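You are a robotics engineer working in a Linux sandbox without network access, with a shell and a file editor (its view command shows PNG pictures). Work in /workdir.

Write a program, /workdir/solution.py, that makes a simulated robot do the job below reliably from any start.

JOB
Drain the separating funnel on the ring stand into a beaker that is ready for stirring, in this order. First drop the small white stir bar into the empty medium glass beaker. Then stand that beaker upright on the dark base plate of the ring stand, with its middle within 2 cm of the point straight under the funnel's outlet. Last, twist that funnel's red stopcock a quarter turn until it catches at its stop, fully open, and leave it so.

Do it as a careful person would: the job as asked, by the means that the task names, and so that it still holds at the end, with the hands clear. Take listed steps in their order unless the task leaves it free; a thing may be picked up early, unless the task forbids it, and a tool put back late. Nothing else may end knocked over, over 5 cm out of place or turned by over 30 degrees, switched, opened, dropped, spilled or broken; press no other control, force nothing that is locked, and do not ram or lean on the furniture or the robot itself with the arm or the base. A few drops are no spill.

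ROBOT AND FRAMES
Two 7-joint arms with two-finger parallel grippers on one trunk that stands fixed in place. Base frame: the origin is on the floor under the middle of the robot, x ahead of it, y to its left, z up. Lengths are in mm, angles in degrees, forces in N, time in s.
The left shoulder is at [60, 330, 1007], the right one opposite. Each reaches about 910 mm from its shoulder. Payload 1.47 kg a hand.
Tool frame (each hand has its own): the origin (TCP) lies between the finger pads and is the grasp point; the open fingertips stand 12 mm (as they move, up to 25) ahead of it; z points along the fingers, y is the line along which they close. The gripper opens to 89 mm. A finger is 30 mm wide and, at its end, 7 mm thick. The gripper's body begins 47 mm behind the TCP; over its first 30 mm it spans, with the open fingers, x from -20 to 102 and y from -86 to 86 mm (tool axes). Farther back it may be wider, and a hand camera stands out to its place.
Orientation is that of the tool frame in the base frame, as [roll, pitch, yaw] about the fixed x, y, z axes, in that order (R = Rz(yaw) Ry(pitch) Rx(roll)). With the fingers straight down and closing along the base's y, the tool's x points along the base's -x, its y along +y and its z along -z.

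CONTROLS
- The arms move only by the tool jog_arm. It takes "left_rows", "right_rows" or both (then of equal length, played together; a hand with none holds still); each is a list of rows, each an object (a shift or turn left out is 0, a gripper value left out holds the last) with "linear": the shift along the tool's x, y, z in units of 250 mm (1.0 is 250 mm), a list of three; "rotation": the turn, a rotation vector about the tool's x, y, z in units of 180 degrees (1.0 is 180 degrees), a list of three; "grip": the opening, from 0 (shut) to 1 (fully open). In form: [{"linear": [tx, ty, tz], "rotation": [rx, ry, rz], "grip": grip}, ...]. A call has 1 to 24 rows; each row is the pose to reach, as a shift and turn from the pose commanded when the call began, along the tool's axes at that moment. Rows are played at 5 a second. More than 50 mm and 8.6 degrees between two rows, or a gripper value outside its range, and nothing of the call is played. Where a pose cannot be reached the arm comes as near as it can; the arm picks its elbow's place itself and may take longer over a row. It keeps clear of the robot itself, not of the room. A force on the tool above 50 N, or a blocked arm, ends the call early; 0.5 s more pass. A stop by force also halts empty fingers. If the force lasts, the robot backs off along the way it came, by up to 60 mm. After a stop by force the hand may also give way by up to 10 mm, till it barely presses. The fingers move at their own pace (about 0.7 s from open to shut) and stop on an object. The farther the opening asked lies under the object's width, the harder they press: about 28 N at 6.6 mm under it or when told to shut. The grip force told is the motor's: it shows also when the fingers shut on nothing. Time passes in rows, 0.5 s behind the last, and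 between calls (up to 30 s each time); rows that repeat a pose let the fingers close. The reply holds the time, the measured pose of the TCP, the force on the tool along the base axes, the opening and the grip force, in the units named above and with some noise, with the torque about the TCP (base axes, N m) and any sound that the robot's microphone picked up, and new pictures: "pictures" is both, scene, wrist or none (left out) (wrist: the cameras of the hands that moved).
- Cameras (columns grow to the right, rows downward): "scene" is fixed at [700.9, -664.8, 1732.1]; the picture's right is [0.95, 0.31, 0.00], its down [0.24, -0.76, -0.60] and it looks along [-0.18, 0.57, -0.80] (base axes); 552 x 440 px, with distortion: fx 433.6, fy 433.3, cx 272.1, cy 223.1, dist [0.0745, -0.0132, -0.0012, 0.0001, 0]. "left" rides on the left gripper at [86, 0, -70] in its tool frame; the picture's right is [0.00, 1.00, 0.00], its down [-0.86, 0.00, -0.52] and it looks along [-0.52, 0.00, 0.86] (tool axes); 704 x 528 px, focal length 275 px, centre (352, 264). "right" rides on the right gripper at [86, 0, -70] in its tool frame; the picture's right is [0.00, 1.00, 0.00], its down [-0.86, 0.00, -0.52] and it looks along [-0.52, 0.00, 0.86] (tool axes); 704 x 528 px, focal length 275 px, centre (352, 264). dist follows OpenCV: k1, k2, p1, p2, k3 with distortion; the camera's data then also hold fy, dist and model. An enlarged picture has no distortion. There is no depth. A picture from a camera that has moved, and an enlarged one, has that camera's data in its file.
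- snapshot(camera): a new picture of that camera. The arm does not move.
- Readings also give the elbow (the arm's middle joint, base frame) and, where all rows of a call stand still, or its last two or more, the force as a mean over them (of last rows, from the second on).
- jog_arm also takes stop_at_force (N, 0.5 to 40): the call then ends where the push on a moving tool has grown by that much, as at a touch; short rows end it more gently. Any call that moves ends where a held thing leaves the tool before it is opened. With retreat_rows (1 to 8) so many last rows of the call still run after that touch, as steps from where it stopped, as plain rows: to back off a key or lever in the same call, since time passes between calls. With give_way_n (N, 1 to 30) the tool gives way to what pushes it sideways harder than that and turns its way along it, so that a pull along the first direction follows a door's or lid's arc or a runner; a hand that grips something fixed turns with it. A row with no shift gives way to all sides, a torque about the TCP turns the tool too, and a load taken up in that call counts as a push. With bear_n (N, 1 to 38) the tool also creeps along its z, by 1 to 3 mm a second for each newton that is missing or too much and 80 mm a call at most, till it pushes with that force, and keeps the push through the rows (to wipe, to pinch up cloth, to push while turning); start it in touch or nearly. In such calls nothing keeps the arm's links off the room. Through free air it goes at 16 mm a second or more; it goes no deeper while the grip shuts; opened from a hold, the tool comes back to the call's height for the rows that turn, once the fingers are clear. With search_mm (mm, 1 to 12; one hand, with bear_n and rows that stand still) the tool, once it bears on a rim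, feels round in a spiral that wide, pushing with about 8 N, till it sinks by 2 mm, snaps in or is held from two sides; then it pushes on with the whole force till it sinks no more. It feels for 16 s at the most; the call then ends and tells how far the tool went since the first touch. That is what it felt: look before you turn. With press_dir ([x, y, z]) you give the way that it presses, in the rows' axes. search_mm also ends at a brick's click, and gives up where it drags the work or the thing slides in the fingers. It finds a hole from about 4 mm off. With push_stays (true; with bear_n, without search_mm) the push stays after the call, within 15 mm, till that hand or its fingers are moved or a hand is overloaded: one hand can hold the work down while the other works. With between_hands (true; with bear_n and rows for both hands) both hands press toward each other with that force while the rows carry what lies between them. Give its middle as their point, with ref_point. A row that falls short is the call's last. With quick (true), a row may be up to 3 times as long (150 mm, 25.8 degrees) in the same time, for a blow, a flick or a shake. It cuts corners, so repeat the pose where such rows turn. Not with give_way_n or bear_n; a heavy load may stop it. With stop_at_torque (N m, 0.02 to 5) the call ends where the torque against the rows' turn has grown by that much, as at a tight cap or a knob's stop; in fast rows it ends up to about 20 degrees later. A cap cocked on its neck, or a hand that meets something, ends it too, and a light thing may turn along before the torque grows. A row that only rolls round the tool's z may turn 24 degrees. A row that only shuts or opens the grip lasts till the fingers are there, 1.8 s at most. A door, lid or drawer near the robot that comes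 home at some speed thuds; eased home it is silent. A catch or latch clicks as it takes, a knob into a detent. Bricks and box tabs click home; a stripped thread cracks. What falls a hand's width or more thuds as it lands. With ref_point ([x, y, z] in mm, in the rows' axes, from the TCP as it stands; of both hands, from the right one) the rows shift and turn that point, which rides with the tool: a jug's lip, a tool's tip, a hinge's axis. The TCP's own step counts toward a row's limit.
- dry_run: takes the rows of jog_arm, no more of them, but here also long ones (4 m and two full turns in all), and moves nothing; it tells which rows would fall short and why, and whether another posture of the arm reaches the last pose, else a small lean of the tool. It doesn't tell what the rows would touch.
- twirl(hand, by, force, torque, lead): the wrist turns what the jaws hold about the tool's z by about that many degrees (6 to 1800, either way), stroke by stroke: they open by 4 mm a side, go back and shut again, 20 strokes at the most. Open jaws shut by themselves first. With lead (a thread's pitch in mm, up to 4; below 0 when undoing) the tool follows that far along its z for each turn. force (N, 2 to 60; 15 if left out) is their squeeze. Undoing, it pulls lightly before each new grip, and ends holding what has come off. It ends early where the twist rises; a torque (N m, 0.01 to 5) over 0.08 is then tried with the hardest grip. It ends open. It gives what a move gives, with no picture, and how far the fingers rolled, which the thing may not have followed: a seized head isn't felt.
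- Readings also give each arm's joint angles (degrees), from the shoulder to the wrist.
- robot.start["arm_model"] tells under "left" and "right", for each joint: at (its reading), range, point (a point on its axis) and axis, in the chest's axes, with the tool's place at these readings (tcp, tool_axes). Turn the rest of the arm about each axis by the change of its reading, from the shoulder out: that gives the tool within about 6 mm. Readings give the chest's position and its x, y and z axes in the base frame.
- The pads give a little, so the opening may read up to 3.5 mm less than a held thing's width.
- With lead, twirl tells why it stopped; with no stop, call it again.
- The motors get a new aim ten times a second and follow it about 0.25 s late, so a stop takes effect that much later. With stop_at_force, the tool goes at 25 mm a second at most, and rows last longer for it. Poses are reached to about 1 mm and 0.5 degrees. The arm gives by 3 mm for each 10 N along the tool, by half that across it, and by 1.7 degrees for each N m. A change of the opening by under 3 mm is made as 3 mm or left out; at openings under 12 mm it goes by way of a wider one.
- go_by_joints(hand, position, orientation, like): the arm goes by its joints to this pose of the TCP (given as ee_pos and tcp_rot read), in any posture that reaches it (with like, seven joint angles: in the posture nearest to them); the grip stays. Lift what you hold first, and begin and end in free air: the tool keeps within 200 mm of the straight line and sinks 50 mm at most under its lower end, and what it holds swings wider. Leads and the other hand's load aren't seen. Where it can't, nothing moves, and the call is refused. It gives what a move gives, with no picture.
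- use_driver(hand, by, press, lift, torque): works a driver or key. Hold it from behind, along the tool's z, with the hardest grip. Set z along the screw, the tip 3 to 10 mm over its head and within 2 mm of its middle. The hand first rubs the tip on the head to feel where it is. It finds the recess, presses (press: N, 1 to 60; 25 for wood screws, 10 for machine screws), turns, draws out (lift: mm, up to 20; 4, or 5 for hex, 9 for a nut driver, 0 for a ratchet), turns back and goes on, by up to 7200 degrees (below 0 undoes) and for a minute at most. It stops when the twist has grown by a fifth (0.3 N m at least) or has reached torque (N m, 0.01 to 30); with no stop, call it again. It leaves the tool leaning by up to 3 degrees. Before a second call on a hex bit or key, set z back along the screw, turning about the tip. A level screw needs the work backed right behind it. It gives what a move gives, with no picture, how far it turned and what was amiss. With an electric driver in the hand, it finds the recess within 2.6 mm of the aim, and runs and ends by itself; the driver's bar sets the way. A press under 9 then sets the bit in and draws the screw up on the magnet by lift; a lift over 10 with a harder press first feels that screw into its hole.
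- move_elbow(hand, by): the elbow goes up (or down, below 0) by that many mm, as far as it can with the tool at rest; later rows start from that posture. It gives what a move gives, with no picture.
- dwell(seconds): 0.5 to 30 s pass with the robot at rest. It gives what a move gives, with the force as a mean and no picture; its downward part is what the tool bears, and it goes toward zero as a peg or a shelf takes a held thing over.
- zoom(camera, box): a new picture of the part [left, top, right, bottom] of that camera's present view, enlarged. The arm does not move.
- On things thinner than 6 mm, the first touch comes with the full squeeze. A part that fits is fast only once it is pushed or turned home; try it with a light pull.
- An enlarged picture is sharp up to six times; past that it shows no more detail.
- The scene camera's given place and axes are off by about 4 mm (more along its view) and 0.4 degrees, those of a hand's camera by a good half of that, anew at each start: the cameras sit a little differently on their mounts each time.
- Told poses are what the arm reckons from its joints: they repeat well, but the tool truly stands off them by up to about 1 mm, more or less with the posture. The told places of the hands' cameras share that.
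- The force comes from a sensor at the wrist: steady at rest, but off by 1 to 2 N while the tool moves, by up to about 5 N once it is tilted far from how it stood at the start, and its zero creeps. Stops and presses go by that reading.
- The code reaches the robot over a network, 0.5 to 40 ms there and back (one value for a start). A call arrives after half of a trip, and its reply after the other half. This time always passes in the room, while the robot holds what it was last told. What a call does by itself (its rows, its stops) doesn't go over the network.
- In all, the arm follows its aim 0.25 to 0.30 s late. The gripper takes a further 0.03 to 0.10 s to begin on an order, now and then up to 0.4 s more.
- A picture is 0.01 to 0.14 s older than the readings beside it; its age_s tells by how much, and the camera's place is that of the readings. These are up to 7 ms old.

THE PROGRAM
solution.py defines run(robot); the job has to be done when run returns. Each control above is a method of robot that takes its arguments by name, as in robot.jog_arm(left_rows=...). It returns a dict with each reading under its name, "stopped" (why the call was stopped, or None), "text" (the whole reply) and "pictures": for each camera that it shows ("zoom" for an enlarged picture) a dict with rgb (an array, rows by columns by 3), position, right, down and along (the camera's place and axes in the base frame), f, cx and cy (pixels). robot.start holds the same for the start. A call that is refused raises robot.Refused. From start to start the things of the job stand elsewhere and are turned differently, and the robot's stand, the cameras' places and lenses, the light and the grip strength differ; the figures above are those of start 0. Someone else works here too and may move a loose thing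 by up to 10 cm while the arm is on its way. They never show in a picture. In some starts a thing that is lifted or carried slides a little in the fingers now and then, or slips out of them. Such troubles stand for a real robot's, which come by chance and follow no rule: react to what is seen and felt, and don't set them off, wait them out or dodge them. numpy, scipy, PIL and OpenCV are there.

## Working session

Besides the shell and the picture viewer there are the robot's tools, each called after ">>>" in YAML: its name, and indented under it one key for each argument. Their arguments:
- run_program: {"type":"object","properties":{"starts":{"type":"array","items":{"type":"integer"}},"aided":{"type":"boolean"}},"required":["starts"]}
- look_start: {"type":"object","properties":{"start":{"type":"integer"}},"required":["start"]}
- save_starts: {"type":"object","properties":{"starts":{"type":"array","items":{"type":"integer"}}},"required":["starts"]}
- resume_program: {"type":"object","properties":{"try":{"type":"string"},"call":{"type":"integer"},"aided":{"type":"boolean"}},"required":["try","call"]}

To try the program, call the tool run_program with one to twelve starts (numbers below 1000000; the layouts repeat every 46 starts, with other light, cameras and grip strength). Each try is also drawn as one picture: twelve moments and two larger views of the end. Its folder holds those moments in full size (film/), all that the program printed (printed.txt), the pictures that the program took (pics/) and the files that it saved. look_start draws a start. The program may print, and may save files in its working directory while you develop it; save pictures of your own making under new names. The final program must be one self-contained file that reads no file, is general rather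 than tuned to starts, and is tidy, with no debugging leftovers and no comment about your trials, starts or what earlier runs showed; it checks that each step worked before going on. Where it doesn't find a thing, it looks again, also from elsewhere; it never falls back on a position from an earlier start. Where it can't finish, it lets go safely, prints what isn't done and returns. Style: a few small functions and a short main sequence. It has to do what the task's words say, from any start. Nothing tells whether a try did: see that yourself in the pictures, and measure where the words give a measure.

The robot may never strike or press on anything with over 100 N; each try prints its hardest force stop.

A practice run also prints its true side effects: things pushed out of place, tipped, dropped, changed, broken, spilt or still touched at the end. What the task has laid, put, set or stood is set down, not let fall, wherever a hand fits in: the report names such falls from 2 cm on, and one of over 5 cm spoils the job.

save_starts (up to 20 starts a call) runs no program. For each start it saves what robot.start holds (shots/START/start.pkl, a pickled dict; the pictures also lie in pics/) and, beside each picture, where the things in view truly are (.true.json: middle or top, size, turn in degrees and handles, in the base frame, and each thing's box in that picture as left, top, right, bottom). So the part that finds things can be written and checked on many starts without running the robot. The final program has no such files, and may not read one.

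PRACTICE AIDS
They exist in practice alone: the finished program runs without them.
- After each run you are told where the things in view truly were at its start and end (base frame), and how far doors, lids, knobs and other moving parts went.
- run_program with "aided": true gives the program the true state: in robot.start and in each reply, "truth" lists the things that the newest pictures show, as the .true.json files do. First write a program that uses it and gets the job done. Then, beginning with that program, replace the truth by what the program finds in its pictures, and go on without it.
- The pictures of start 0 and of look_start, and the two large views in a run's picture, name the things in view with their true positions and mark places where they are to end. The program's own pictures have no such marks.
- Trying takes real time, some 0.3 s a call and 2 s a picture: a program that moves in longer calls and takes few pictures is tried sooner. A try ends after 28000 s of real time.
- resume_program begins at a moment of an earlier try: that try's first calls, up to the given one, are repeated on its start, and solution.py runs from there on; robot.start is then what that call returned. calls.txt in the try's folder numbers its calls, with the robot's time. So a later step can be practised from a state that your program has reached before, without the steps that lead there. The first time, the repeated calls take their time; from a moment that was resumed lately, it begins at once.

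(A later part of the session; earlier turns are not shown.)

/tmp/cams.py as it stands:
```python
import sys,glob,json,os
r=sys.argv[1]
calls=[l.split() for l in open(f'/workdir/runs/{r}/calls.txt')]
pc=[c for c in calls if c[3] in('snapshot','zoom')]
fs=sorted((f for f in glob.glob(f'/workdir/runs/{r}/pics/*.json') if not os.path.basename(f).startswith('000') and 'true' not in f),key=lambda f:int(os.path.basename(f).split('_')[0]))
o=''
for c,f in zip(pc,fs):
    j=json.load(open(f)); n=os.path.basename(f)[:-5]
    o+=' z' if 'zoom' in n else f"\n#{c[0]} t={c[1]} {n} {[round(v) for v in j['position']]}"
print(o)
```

View /workdir/runs/032_start181/film.png

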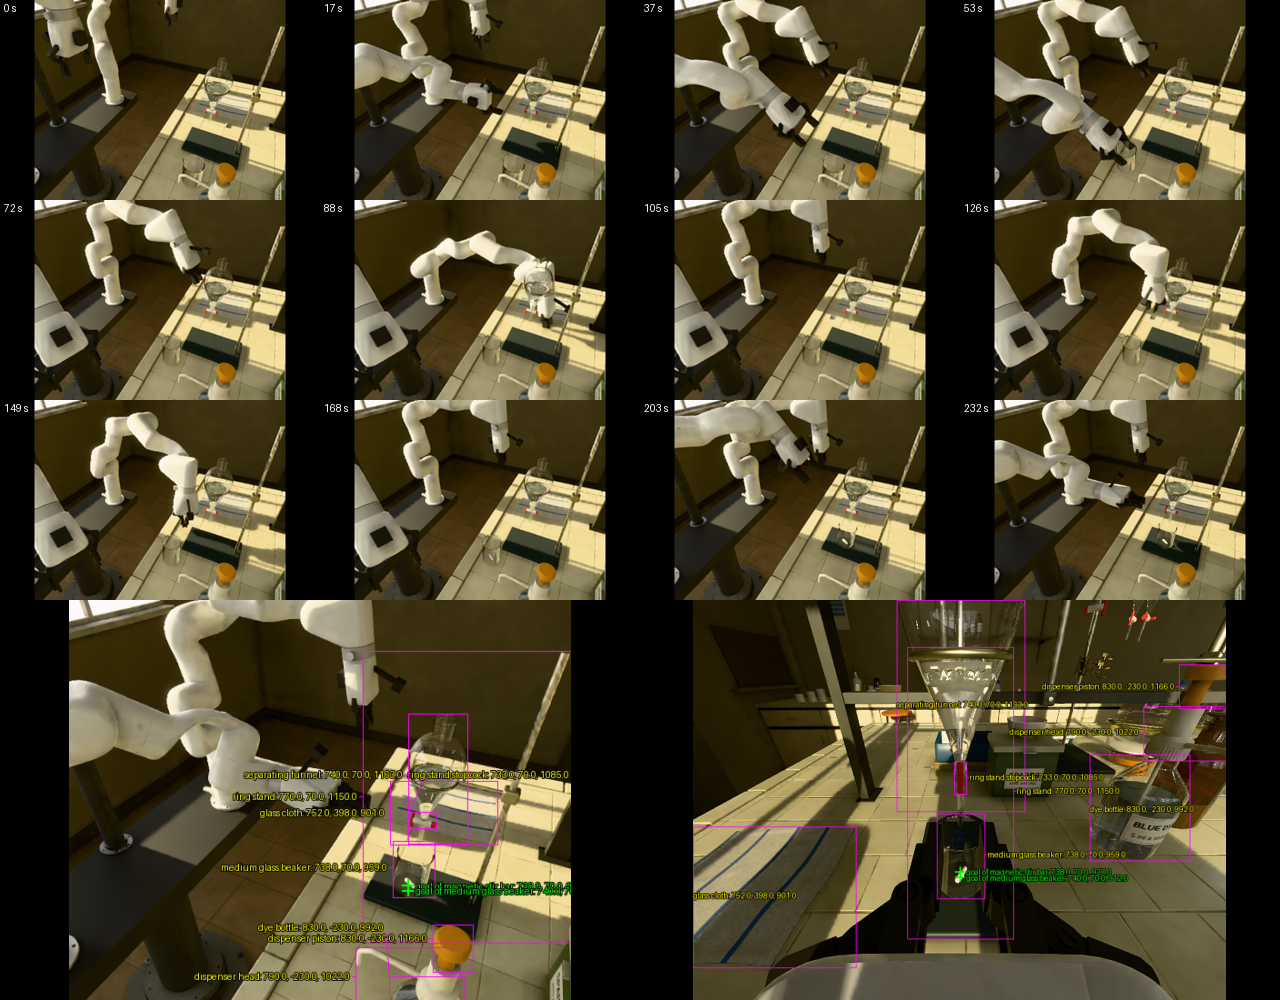

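>>> run_program:
  starts: [186,187,188,189,190,191,192,193,194,195,196,197]

```text
start 186: the program ran to its end; ended at 148 s after 115 calls; force stops 0; side effects: none; picture: runs/033_start186/film.png
truly, at the start (base frame, mm): magnetic stir bar middle [584.0, 207.0, 904.0], turned 94.0 degrees; medium glass beaker middle [612.0, -214.0, 947.0], turned 145.0 degrees; ring stand base top [690.0, 20.0, 912.0], turned -90.0 degrees; ring stand stopcock middle [684.0, 20.0, 1084.0], turned to 0.0 degrees (shut 0.0, open 90.0); separating funnel middle [690.0, 20.0, 1161.0], turned 0.0 degrees
truly, at the end (base frame, mm): magnetic stir bar middle [680.0, 25.0, 920.0], turned -6.0 degrees; medium glass beaker middle [692.0, 20.0, 959.0], turned 162.0 degrees; ring stand base top [690.0, 20.0, 912.0], turned -90.0 degrees; ring stand stopcock middle [684.0, 20.0, 1085.0], turned to 90.0 degrees (shut 0.0, open 90.0); separating funnel middle [690.0, 20.0, 1163.0], turned 0.0 degrees; ring stand middle [720.0, 20.0, 1150.0], turned -90.0 degrees; glass cloth middle [702.0, 348.0, 901.0], its own corners [[571.0, 465.0, 903.0], [583.0, 226.0, 901.0], [825.0, 236.0, 902.0], [813.0, 475.0, 901.0]], 100% lying open; dispenser head middle [739.0, -280.0, 1022.0], turned -90.0 degrees; dispenser piston middle [780.0, -280.0, 1166.0], slid to -0.0 (shut 0.0, open 30.0); dye bottle middle [780.0, -280.0, 992.0], turned -90.0 degrees
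truly, parts that move: ring stand stopcock turns from 0 (shut) to 90 (open) degrees: 0 at the start, 0 to 90 on the way, 90 at the end; dispenser piston slides from 0 (shut) to 30 (open) mm: -0 at the start, -0 to -0 on the way, -0 at the end

start 187: the program ran to its end; ended at 191 s after 144 calls; force stops 0; side effects: none; picture: runs/033_start187/film.png
truly, at the start (base frame, mm): magnetic stir bar middle [718.0, 118.0, 904.0], turned -152.0 degrees; medium glass beaker middle [678.0, -382.0, 947.0], turned -137.0 degrees; ring stand base top [740.0, 20.0, 912.0], turned -90.0 degrees; ring stand stopcock middle [734.0, 20.0, 1084.0], turned to 0.0 degrees (shut 0.0, open 90.0); separating funnel middle [740.0, 20.0, 1161.0], turned 0.0 degrees; dispenser piston middle [830.0, -280.0, 1166.0], slid to -0.0 (shut 0.0, open 30.0); dispenser head middle [789.0, -280.0, 1022.0], turned -90.0 degrees
truly, at the end (base frame, mm): magnetic stir bar middle [743.0, 18.0, 920.0], turned 132.0 degrees; medium glass beaker middle [737.0, 19.0, 959.0], turned -109.0 degrees; ring stand base top [740.0, 20.0, 912.0], turned -90.0 degrees; ring stand stopcock middle [734.0, 20.0, 1085.0], turned to 90.0 degrees (shut 0.0, open 90.0); separating funnel middle [740.0, 20.0, 1163.0], turned 0.0 degrees; ring stand middle [770.0, 20.0, 1150.0], turned -90.0 degrees; glass cloth middle [752.0, 348.0, 901.0], its own corners [[621.0, 465.0, 903.0], [633.0, 226.0, 901.0], [875.0, 236.0, 902.0], [863.0, 475.0, 901.0]], 100% lying open; dispenser head middle [789.0, -280.0, 1022.0], turned -90.0 degrees; dispenser piston middle [830.0, -280.0, 1166.0], slid to -0.0 (shut 0.0, open 30.0); dye bottle middle [830.0, -280.0, 992.0], turned -90.0 degrees
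truly, parts that move: ring stand stopcock turns from 0 (shut) to 90 (open) degrees: 0 at the start, 0 to 90 on the way, 90 at the end; dispenser piston slides from 0 (shut) to 30 (open) mm: -0 at the start, -0 to -0 on the way, -0 at the end

start 188: the program ran to its end; ended at 184 s after 136 calls; force stops 0; side effects: none; picture: runs/033_start188/film.png
truly, at the start (base frame, mm): magnetic stir bar middle [809.0, 175.0, 904.0], turned 129.0 degrees; medium glass beaker middle [708.0, -120.0, 947.0], turned 117.0 degrees; ring stand base top [740.0, 70.0, 912.0], turned -90.0 degrees; ring stand stopcock middle [734.0, 70.0, 1084.0], turned to 0.0 degrees (shut 0.0, open 90.0); separating funnel middle [740.0, 70.0, 1161.0], turned 0.0 degrees
truly, at the end (base frame, mm): magnetic stir bar middle [733.0, 62.0, 920.0], turned 25.0 degrees; medium glass beaker middle [740.0, 71.0, 959.0], turned 128.0 degrees; ring stand base top [740.0, 70.0, 912.0], turned -90.0 degrees; ring stand stopcock middle [734.0, 70.0, 1085.0], turned to 90.0 degrees (shut 0.0, open 90.0); separating funnel middle [740.0, 70.0, 1163.0], turned 0.0 degrees; ring stand middle [770.0, 70.0, 1150.0], turned -90.0 degrees; glass cloth middle [752.0, 398.0, 901.0], its own corners [[621.0, 515.0, 903.0], [633.0, 276.0, 901.0], [875.0, 286.0, 902.0], [863.0, 525.0, 901.0]], 100% lying open; dispenser head middle [790.0, -230.0, 1022.0], turned -90.0 degrees; dispenser piston middle [830.0, -230.0, 1166.0], slid to -0.0 (shut 0.0, open 30.0); dye bottle middle [830.0, -230.0, 992.0], turned -90.0 degrees
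truly, parts that move: ring stand stopcock turns from 0 (shut) to 90 (open) degrees: 0 at the start, 0 to 90 on the way, 90 at the end; dispenser piston slides from 0 (shut) to 30 (open) mm: -0 at the start, -0 to -0 on the way, -0 at the end

start 189: the program ran to its end; ended at 183 s after 136 calls; force stops 0; side effects: none; picture: runs/033_start189/film.png
truly, at the start (base frame, mm): magnetic stir bar middle [622.0, 184.0, 904.0], turned -42.0 degrees; medium glass beaker middle [695.0, -131.0, 947.0], turned -167.0 degrees; ring stand base top [740.0, 70.0, 912.0], turned -90.0 degrees; ring stand stopcock middle [734.0, 70.0, 1084.0], turned to 0.0 degrees (shut 0.0, open 90.0); separating funnel middle [740.0, 70.0, 1161.0], turned 0.0 degrees
truly, at the end (base frame, mm): magnetic stir bar middle [733.0, 63.0, 920.0], turned -63.0 degrees; medium glass beaker middle [738.0, 69.0, 959.0], turned -154.0 degrees; ring stand base top [740.0, 70.0, 912.0], turned -90.0 degrees; ring stand stopcock middle [734.0, 70.0, 1085.0], turned to 90.0 degrees (shut 0.0, open 90.0); separating funnel middle [740.0, 70.0, 1163.0], turned 0.0 degrees; ring stand middle [770.0, 70.0, 1150.0], turned -90.0 degrees; glass cloth middle [752.0, 398.0, 901.0], its own corners [[621.0, 515.0, 903.0], [633.0, 276.0, 901.0], [875.0, 286.0, 902.0], [863.0, 525.0, 901.0]], 100% lying open; dispenser head middle [790.0, -230.0, 1022.0], turned -90.0 degrees; dispenser piston middle [830.0, -230.0, 1166.0], slid to -0.0 (shut 0.0, open 30.0); dye bottle middle [830.0, -230.0, 992.0], turned -90.0 degrees
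truly, parts that move: ring stand stopcock turns from 0 (shut) to 90 (open) degrees: 0 at the start, 0 to 90 on the way, 90 at the end; dispenser piston slides from 0 (shut) to 30 (open) mm: -0 at the start, -0 to -0 on the way, -0 at the end

start 190: the program ran to its end; ended at 175 s after 137 calls; force stops 0; side effects: none; picture: runs/033_start190/film.png
truly, at the start (base frame, mm): magnetic stir bar middle [657.0, 79.0, 904.0], turned -27.0 degrees; medium glass beaker middle [771.0, -144.0, 947.0], turned -88.0 degrees; ring stand base top [790.0, 20.0, 912.0], turned -90.0 degrees; ring stand stopcock middle [784.0, 20.0, 1084.0], turned to 0.0 degrees (shut 0.0, open 90.0)
truly, at the end (base frame, mm): magnetic stir bar middle [793.0, 25.0, 920.0], turned 19.0 degrees; medium glass beaker middle [792.0, 20.0, 959.0], turned -77.0 degrees; ring stand base top [790.0, 20.0, 912.0], turned -90.0 degrees; ring stand stopcock middle [784.0, 20.0, 1085.0], turned to 90.0 degrees (shut 0.0, open 90.0); separating funnel middle [790.0, 20.0, 1163.0], turned 0.0 degrees; ring stand middle [820.0, 20.0, 1150.0], turned -90.0 degrees; glass cloth middle [802.0, 348.0, 901.0], its own corners [[671.0, 465.0, 903.0], [683.0, 226.0, 901.0], [925.0, 236.0, 902.0], [913.0, 475.0, 901.0]], 100% lying open; dispenser head middle [840.0, -280.0, 1022.0], turned -90.0 degrees; dispenser piston middle [880.0, -280.0, 1166.0], slid to -0.0 (shut 0.0, open 30.0); dye bottle middle [880.0, -280.0, 992.0], turned -90.0 degrees
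truly, parts that move: ring stand stopcock turns from 0 (shut) to 90 (open) degrees: 0 at the start, 0 to 90 on the way, 90 at the end; dispenser piston slides from 0 (shut) to 30 (open) mm: -0 at the start, -0 to -0 on the way, -0 at the end

start 191: the program ran to its end; ended at 184 s after 137 calls; force stops 0; side effects: none; picture: runs/033_start191/film.png
truly, at the start (base frame, mm): magnetic stir bar middle [616.0, 118.0, 904.0], turned -139.0 degrees; medium glass beaker middle [655.0, -242.0, 947.0], turned 107.0 degrees; ring stand base top [740.0, 20.0, 912.0], turned -90.0 degrees; ring stand stopcock middle [734.0, 20.0, 1084.0], turned to 0.0 degrees (shut 0.0, open 90.0); separating funnel middle [740.0, 20.0, 1161.0], turned 0.0 degrees
truly, at the end (base frame, mm): magnetic stir bar middle [743.0, 20.0, 920.0], turned -151.0 degrees; medium glass beaker middle [739.0, 20.0, 959.0], turned 122.0 degrees; ring stand base top [740.0, 20.0, 912.0], turned -90.0 degrees; ring stand stopcock middle [734.0, 20.0, 1085.0], turned to 90.0 degrees (shut 0.0, open 90.0); separating funnel middle [740.0, 20.0, 1163.0], turned 0.0 degrees; ring stand middle [770.0, 20.0, 1150.0], turned -90.0 degrees; glass cloth middle [752.0, 348.0, 901.0], its own corners [[621.0, 465.0, 903.0], [633.0, 226.0, 901.0], [875.0, 236.0, 902.0], [863.0, 475.0, 901.0]], 100% lying open; dispenser head middle [789.0, -280.0, 1022.0], turned -90.0 degrees; dispenser piston middle [830.0, -280.0, 1166.0], slid to -0.0 (shut 0.0, open 30.0); dye bottle middle [830.0, -280.0, 992.0], turned -90.0 degrees
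truly, parts that move: ring stand stopcock turns from 0 (shut) to 90 (open) degrees: 0 at the start, 0 to 90 on the way, 90 at the end; dispenser piston slides from 0 (shut) to 30 (open) mm: -0 at the start, -0 to -0 on the way, -0 at the end

start 192: the program ran to its end; ended at 201 s after 150 calls; force stops 0; side effects: none; picture: runs/033_start192/film.png
truly, at the start (base frame, mm): magnetic stir bar middle [651.0, 365.0, 904.0], turned -76.0 degrees; medium glass beaker middle [680.0, -184.0, 947.0], turned -126.0 degrees; ring stand base top [790.0, 20.0, 912.0], turned -90.0 degrees; ring stand stopcock middle [784.0, 20.0, 1084.0], turned to 0.0 degrees (shut 0.0, open 90.0)
truly, at the end (base frame, mm): magnetic stir bar middle [785.0, 35.0, 920.0], turned 151.0 degrees; medium glass beaker middle [790.0, 21.0, 959.0], turned -113.0 degrees; ring stand base top [790.0, 20.0, 912.0], turned -90.0 degrees; ring stand stopcock middle [784.0, 20.0, 1085.0], turned to 90.0 degrees (shut 0.0, open 90.0); separating funnel middle [790.0, 20.0, 1163.0], turned 0.0 degrees; ring stand middle [820.0, 20.0, 1150.0], turned -90.0 degrees; glass cloth middle [802.0, 348.0, 901.0], its own corners [[671.0, 465.0, 903.0], [683.0, 226.0, 901.0], [925.0, 236.0, 902.0], [913.0, 475.0, 901.0]], 100% lying open; dispenser head middle [839.0, -280.0, 1022.0], turned -90.0 degrees; dispenser piston middle [880.0, -280.0, 1166.0], slid to -0.0 (shut 0.0, open 30.0); dye bottle middle [880.0, -280.0, 992.0], turned -90.0 degrees
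truly, parts that move: ring stand stopcock turns from 0 (shut) to 90 (open) degrees: 0 at the start, 0 to 90 on the way, 90 at the end; dispenser piston slides from 0 (shut) to 30 (open) mm: -0 at the start, -0 to -0 on the way, -0 at the end

start 193: the program ran to its end; ended at 207 s after 168 calls; force stops 0; side effects: none; picture: runs/033_start193/film.png
truly, at the start (base frame, mm): magnetic stir bar middle [618.0, 196.0, 904.0], turned -110.0 degrees; medium glass beaker middle [639.0, -293.0, 947.0], turned 52.0 degrees; ring stand base top [740.0, 20.0, 912.0], turned -90.0 degrees; ring stand stopcock middle [734.0, 20.0, 1084.0], turned to 0.0 degrees (shut 0.0, open 90.0)
truly, at the end (base frame, mm): magnetic stir bar middle [740.0, 21.0, 920.0], turned -53.0 degrees; medium glass beaker middle [743.0, 22.0, 959.0], turned 74.0 degrees; ring stand base top [740.0, 20.0, 912.0], turned -90.0 degrees; ring stand stopcock middle [734.0, 20.0, 1085.0], turned to 90.0 degrees (shut 0.0, open 90.0); separating funnel middle [741.0, 20.0, 1163.0], turned 0.0 degrees; ring stand middle [770.0, 20.0, 1150.0], turned -90.0 degrees; glass cloth middle [752.0, 348.0, 901.0], its own corners [[621.0, 465.0, 903.0], [633.0, 226.0, 901.0], [875.0, 236.0, 902.0], [863.0, 475.0, 901.0]], 100% lying open; dispenser head middle [789.0, -280.0, 1022.0], turned -90.0 degrees; dispenser piston middle [830.0, -280.0, 1166.0], slid to -0.0 (shut 0.0, open 30.0); dye bottle middle [830.0, -280.0, 992.0], turned -90.0 degrees
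truly, parts that move: ring stand stopcock turns from 0 (shut) to 90 (open) degrees: 0 at the start, 0 to 90 on the way, 90 at the end; dispenser piston slides from 0 (shut) to 30 (open) mm: -0 at the start, -0 to -0 on the way, -0 at the end

start 194: the program ran to its end; ended at 144 s after 114 calls; force stops 0; side effects: none; picture: runs/033_start194/film.png
truly, at the start (base frame, mm): magnetic stir bar middle [668.0, 202.0, 904.0], turned -28.0 degrees; medium glass beaker middle [644.0, -116.0, 947.0], turned -170.0 degrees; ring stand base top [740.0, 20.0, 912.0], turned -90.0 degrees; ring stand stopcock middle [734.0, 20.0, 1084.0], turned to 0.0 degrees (shut 0.0, open 90.0); separating funnel middle [740.0, 20.0, 1161.0], turned 0.0 degrees
truly, at the end (base frame, mm): magnetic stir bar middle [743.0, 13.0, 920.0], turned 156.0 degrees; medium glass beaker middle [739.0, 21.0, 959.0], turned -162.0 degrees; ring stand base top [740.0, 20.0, 912.0], turned -90.0 degrees; ring stand stopcock middle [734.0, 20.0, 1085.0], turned to 90.0 degrees (shut 0.0, open 90.0); separating funnel middle [740.0, 20.0, 1163.0], turned 0.0 degrees; ring stand middle [770.0, 20.0, 1150.0], turned -90.0 degrees; glass cloth middle [752.0, 348.0, 901.0], its own corners [[621.0, 465.0, 903.0], [633.0, 226.0, 901.0], [875.0, 236.0, 902.0], [863.0, 475.0, 901.0]], 100% lying open; dispenser head middle [789.0, -280.0, 1022.0], turned -90.0 degrees; dispenser piston middle [830.0, -280.0, 1166.0], slid to -0.0 (shut 0.0, open 30.0); dye bottle middle [830.0, -280.0, 992.0], turned -90.0 degrees
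truly, parts that move: ring stand stopcock turns from 0 (shut) to 90 (open) degrees: 0 at the start, 0 to 90 on the way, 90 at the end; dispenser piston slides from 0 (shut) to 30 (open) mm: -0 at the start, -0 to -0 on the way, -0 at the end

start 195: the program ran to its end; ended at 238 s after 186 calls; force stops 0; side effects: none; picture: runs/033_start195/film.png
truly, at the start (base frame, mm): magnetic stir bar middle [896.0, 183.0, 904.0], turned -130.0 degrees; medium glass beaker middle [756.0, -136.0, 947.0], turned 73.0 degrees; ring stand base top [790.0, 20.0, 912.0], turned -90.0 degrees; ring stand stopcock middle [784.0, 20.0, 1084.0], turned to 0.0 degrees (shut 0.0, open 90.0)
truly, at the end (base frame, mm): magnetic stir bar middle [781.0, 23.0, 920.0], turned -178.0 degrees; medium glass beaker middle [793.0, 20.0, 959.0], turned 79.0 degrees; ring stand base top [790.0, 20.0, 912.0], turned -90.0 degrees; ring stand stopcock middle [784.0, 20.0, 1085.0], turned to 90.0 degrees (shut 0.0, open 90.0); separating funnel middle [790.0, 20.0, 1163.0], turned 0.0 degrees; ring stand middle [820.0, 20.0, 1150.0], turned -90.0 degrees; glass cloth middle [802.0, 348.0, 901.0], its own corners [[671.0, 465.0, 903.0], [683.0, 226.0, 901.0], [925.0, 236.0, 902.0], [913.0, 475.0, 901.0]], 100% lying open; dispenser head middle [839.0, -280.0, 1022.0], turned -90.0 degrees; dispenser piston middle [880.0, -280.0, 1166.0], slid to -0.0 (shut 0.0, open 30.0); dye bottle middle [880.0, -280.0, 992.0], turned -90.0 degrees
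truly, parts that move: ring stand stopcock turns from 0 (shut) to 90 (open) degrees: 0 at the start, 0 to 90 on the way, 90 at the end; dispenser piston slides from 0 (shut) to 30 (open) mm: -0 at the start, -0 to -0 on the way, -0 at the end

start 196: the program ran to its end; ended at 184 s after 136 calls; force stops 0; side effects: none; picture: runs/033_start196/film.png
truly, at the start (base frame, mm): magnetic stir bar middle [704.0, 207.0, 904.0], turned -41.0 degrees; medium glass beaker middle [652.0, -260.0, 947.0], turned -172.0 degrees; ring stand base top [740.0, 70.0, 912.0], turned -90.0 degrees; ring stand stopcock middle [734.0, 70.0, 1084.0], turned to 0.0 degrees (shut 0.0, open 90.0); separating funnel middle [740.0, 70.0, 1161.0], turned 0.0 degrees
truly, at the end (base frame, mm): magnetic stir bar middle [735.0, 59.0, 920.0], turned -168.0 degrees; medium glass beaker middle [737.0, 70.0, 959.0], turned -149.0 degrees; ring stand base top [740.0, 70.0, 912.0], turned -90.0 degrees; ring stand stopcock middle [734.0, 70.0, 1085.0], turned to 90.0 degrees (shut 0.0, open 90.0); separating funnel middle [740.0, 70.0, 1163.0], turned 0.0 degrees; ring stand middle [770.0, 70.0, 1150.0], turned -90.0 degrees; glass cloth middle [752.0, 398.0, 901.0], its own corners [[621.0, 515.0, 903.0], [633.0, 276.0, 901.0], [875.0, 286.0, 902.0], [863.0, 525.0, 901.0]], 100% lying open; dispenser head middle [790.0, -230.0, 1022.0], turned -90.0 degrees; dispenser piston middle [830.0, -230.0, 1166.0], slid to -0.0 (shut 0.0, open 30.0); dye bottle middle [830.0, -230.0, 992.0], turned -90.0 degrees
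truly, parts that move: ring stand stopcock turns from 0 (shut) to 90 (open) degrees: 0 at the start, 0 to 90 on the way, 90 at the end; dispenser piston slides from 0 (shut) to 30 (open) mm: -0 at the start, -0 to -0 on the way, -0 at the end

start 197: the program ran to its end; ended at 229 s after 171 calls; force stops 0; side effects: none; picture: runs/033_start197/film.png
truly, at the start (base frame, mm): magnetic stir bar middle [609.0, 268.0, 904.0], turned -68.0 degrees; medium glass beaker middle [742.0, -74.0, 947.0], turned 146.0 degrees; ring stand base top [740.0, 70.0, 912.0], turned -90.0 degrees; ring stand stopcock middle [734.0, 70.0, 1084.0], turned to 0.0 degrees (shut 0.0, open 90.0); separating funnel middle [740.0, 70.0, 1161.0], turned 0.0 degrees
truly, at the end (base frame, mm): magnetic stir bar middle [747.0, 67.0, 920.0], turned -35.0 degrees; medium glass beaker middle [739.0, 70.0, 959.0], turned 145.0 degrees; ring stand base top [740.0, 70.0, 912.0], turned -90.0 degrees; ring stand stopcock middle [734.0, 70.0, 1085.0], turned to 90.0 degrees (shut 0.0, open 90.0); separating funnel middle [740.0, 70.0, 1163.0], turned 0.0 degrees; ring stand middle [770.0, 70.0, 1150.0], turned -90.0 degrees; glass cloth middle [752.0, 398.0, 901.0], its own corners [[621.0, 515.0, 903.0], [633.0, 276.0, 901.0], [875.0, 286.0, 902.0], [863.0, 525.0, 901.0]], 100% lying open; dispenser head middle [790.0, -230.0, 1022.0], turned -90.0 degrees; dispenser piston middle [830.0, -230.0, 1166.0], slid to -0.0 (shut 0.0, open 30.0); dye bottle middle [830.0, -230.0, 992.0], turned -90.0 degrees
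truly, parts that move: ring stand stopcock turns from 0 (shut) to 90 (open) degrees: 0 at the start, 0 to 90 on the way, 90 at the end; dispenser piston slides from 0 (shut) to 30 (open) mm: -0 at the start, -0 to -0 on the way, -0 at the end
```

```bash
cd /workdir && for s in 193 195 197; do echo == $s; cat runs/033_start$s/printed.txt; python3 /tmp/cams.py 033_start$s | awk 'NF{printf "%s %s%s%s%s %s; ", $1, substr($3,5,1), $4,$5,$6, NF-6}'; echo; done; cat runs/03[23]_*/printed.txt | wc -c; md5sum solution.py
```

```text
== 193
#4 r[291,-130,1269] 2; #9 r[462,22,1193] 1; #13 r[542,23,999] 1; #17 r[541,108,1084] 1; #24 r[477,-212,1174] 1; #31 l[599,186,1236] 1; #35 r[444,-234,1060] 1; #39 r[475,-242,1014] 12; #56 r[478,-213,1174] 1; #60 r[520,-215,1062] 1; #64 r[555,-223,1013] 1; #76 r[438,-107,1061] 1; #87 l[649,275,1040] 1; #103 l[688,-136,1126] 1; #111 l[644,-105,1169] 0; #116 r[438,-105,1061] 1; #120 r[475,-106,1013] 7; #138 r[538,-3,1075] 1; #142 r[459,23,1193] 1; #146 r[540,23,999] 1; #150 r[540,108,1084] 1; #153 r[540,108,1084] 1; #156 r[540,108,1084] 1; #167 r[537,22,1170] 1; 
== 195
#4 r[292,-131,1268] 1; #8 r[523,-338,1194] 1; #12 r[270,16,1268] 2; #17 r[508,23,1193] 1; #21 r[589,24,998] 1; #25 r[588,110,1084] 1; #32 r[528,-215,1173] 1; #39 l[650,185,1236] 1; #43 r[555,-117,1062] 1; #47 r[588,-123,1014] 1; #51 r[506,-100,1061] 1; #55 r[543,-100,1014] 1; #65 r[490,-105,1061] 1; #76 l[863,213,1067] 1; #95 r[528,-214,1173] 1; #102 l[650,185,1235] 1; #111 l[660,78,1040] 1; #127 l[729,-125,1134] 1; #135 l[696,-104,1170] 0; #140 r[494,-102,1062] 1; #144 r[527,-104,1013] 1; #156 r[589,-1,1073] 1; #160 r[511,20,1193] 1; #164 r[590,20,998] 1; #168 r[591,105,1084] 1; #171 r[591,105,1084] 1; #174 r[591,105,1084] 1; #185 r[586,19,1170] 1; 
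== 197
#4 r[291,-131,1269] 1; #8 r[459,74,1193] 1; #12 r[540,71,999] 1; #16 r[539,159,1084] 1; #23 r[478,-164,1173] 1; #30 l[602,236,1236] 1; #34 r[540,-77,1060] 1; #38 r[577,-74,1014] 1; #50 r[441,-73,1063] 1; #61 l[643,276,1065] 1; #80 r[479,-164,1174] 1; #87 l[601,236,1236] 1; #96 l[618,128,1040] 1; #112 l[697,-89,1123] 1; #120 l[643,-54,1169] 0; #125 r[441,-74,1061] 1; #129 r[478,-70,1013] 1; #141 r[541,32,1076] 1; #145 r[461,70,1193] 1; #149 r[542,70,999] 1; #153 r[541,155,1084] 1; #156 r[541,155,1084] 1; #159 r[541,155,1084] 1; #170 r[536,70,1173] 1; 
0
d98d556c67a892bd97fc100deec257a5  solution.py
```

```bash
cd /workdir && python3 -c "
import cv2,numpy as np,glob
def pick(r,pre): 
    fs=sorted(glob.glob(f'runs/{r}/pics/*.png')); return [f for f in fs if f.split('/')[-1].startswith(pre)][0]
import subprocess
print(subprocess.getoutput('python3 /tmp/cams.py 033_start195 | head -4; python3 /tmp/cams.py 033_start193 | grep -E \"^#(39|120) \"'))
fs=sorted(glob.glob('runs/033_start195/pics/*.png'))[3:7]; print(fs)
a=[cv2.resize(cv2.imread(f),(528,396)) for f in fs]
import re
o=subprocess.getoutput('python3 /tmp/cams.py 033_start193 | grep -E \"^#(39|120) \"')
b=[cv2.resize(cv2.imread('runs/033_start193/pics/'+n+'.png'),(528,396)) for n in re.findall(r'\d+_right',o)]
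cv2.imwrite('/tmp/m.png',np.vstack([np.hstack(a[:2]),np.hstack(a[2:]),np.hstack(b)]))"
```

```text
#4 t=6.3 005_right [292, -131, 1268] z
#8 t=9.9 009_right [523, -338, 1194] z
#12 t=14.0 014_right [270, 16, 1268] z z
#39 t=39.8 045_right [475, -242, 1014] z z z z z z z z z z z z
#120 t=146.9 143_right [475, -106, 1013] z z z z z z z
['runs/033_start195/pics/005_right.png', 'runs/033_start195/pics/006_zoom.png', 'runs/033_start195/pics/009_right.png', 'runs/033_start195/pics/010_zoom.png']
```

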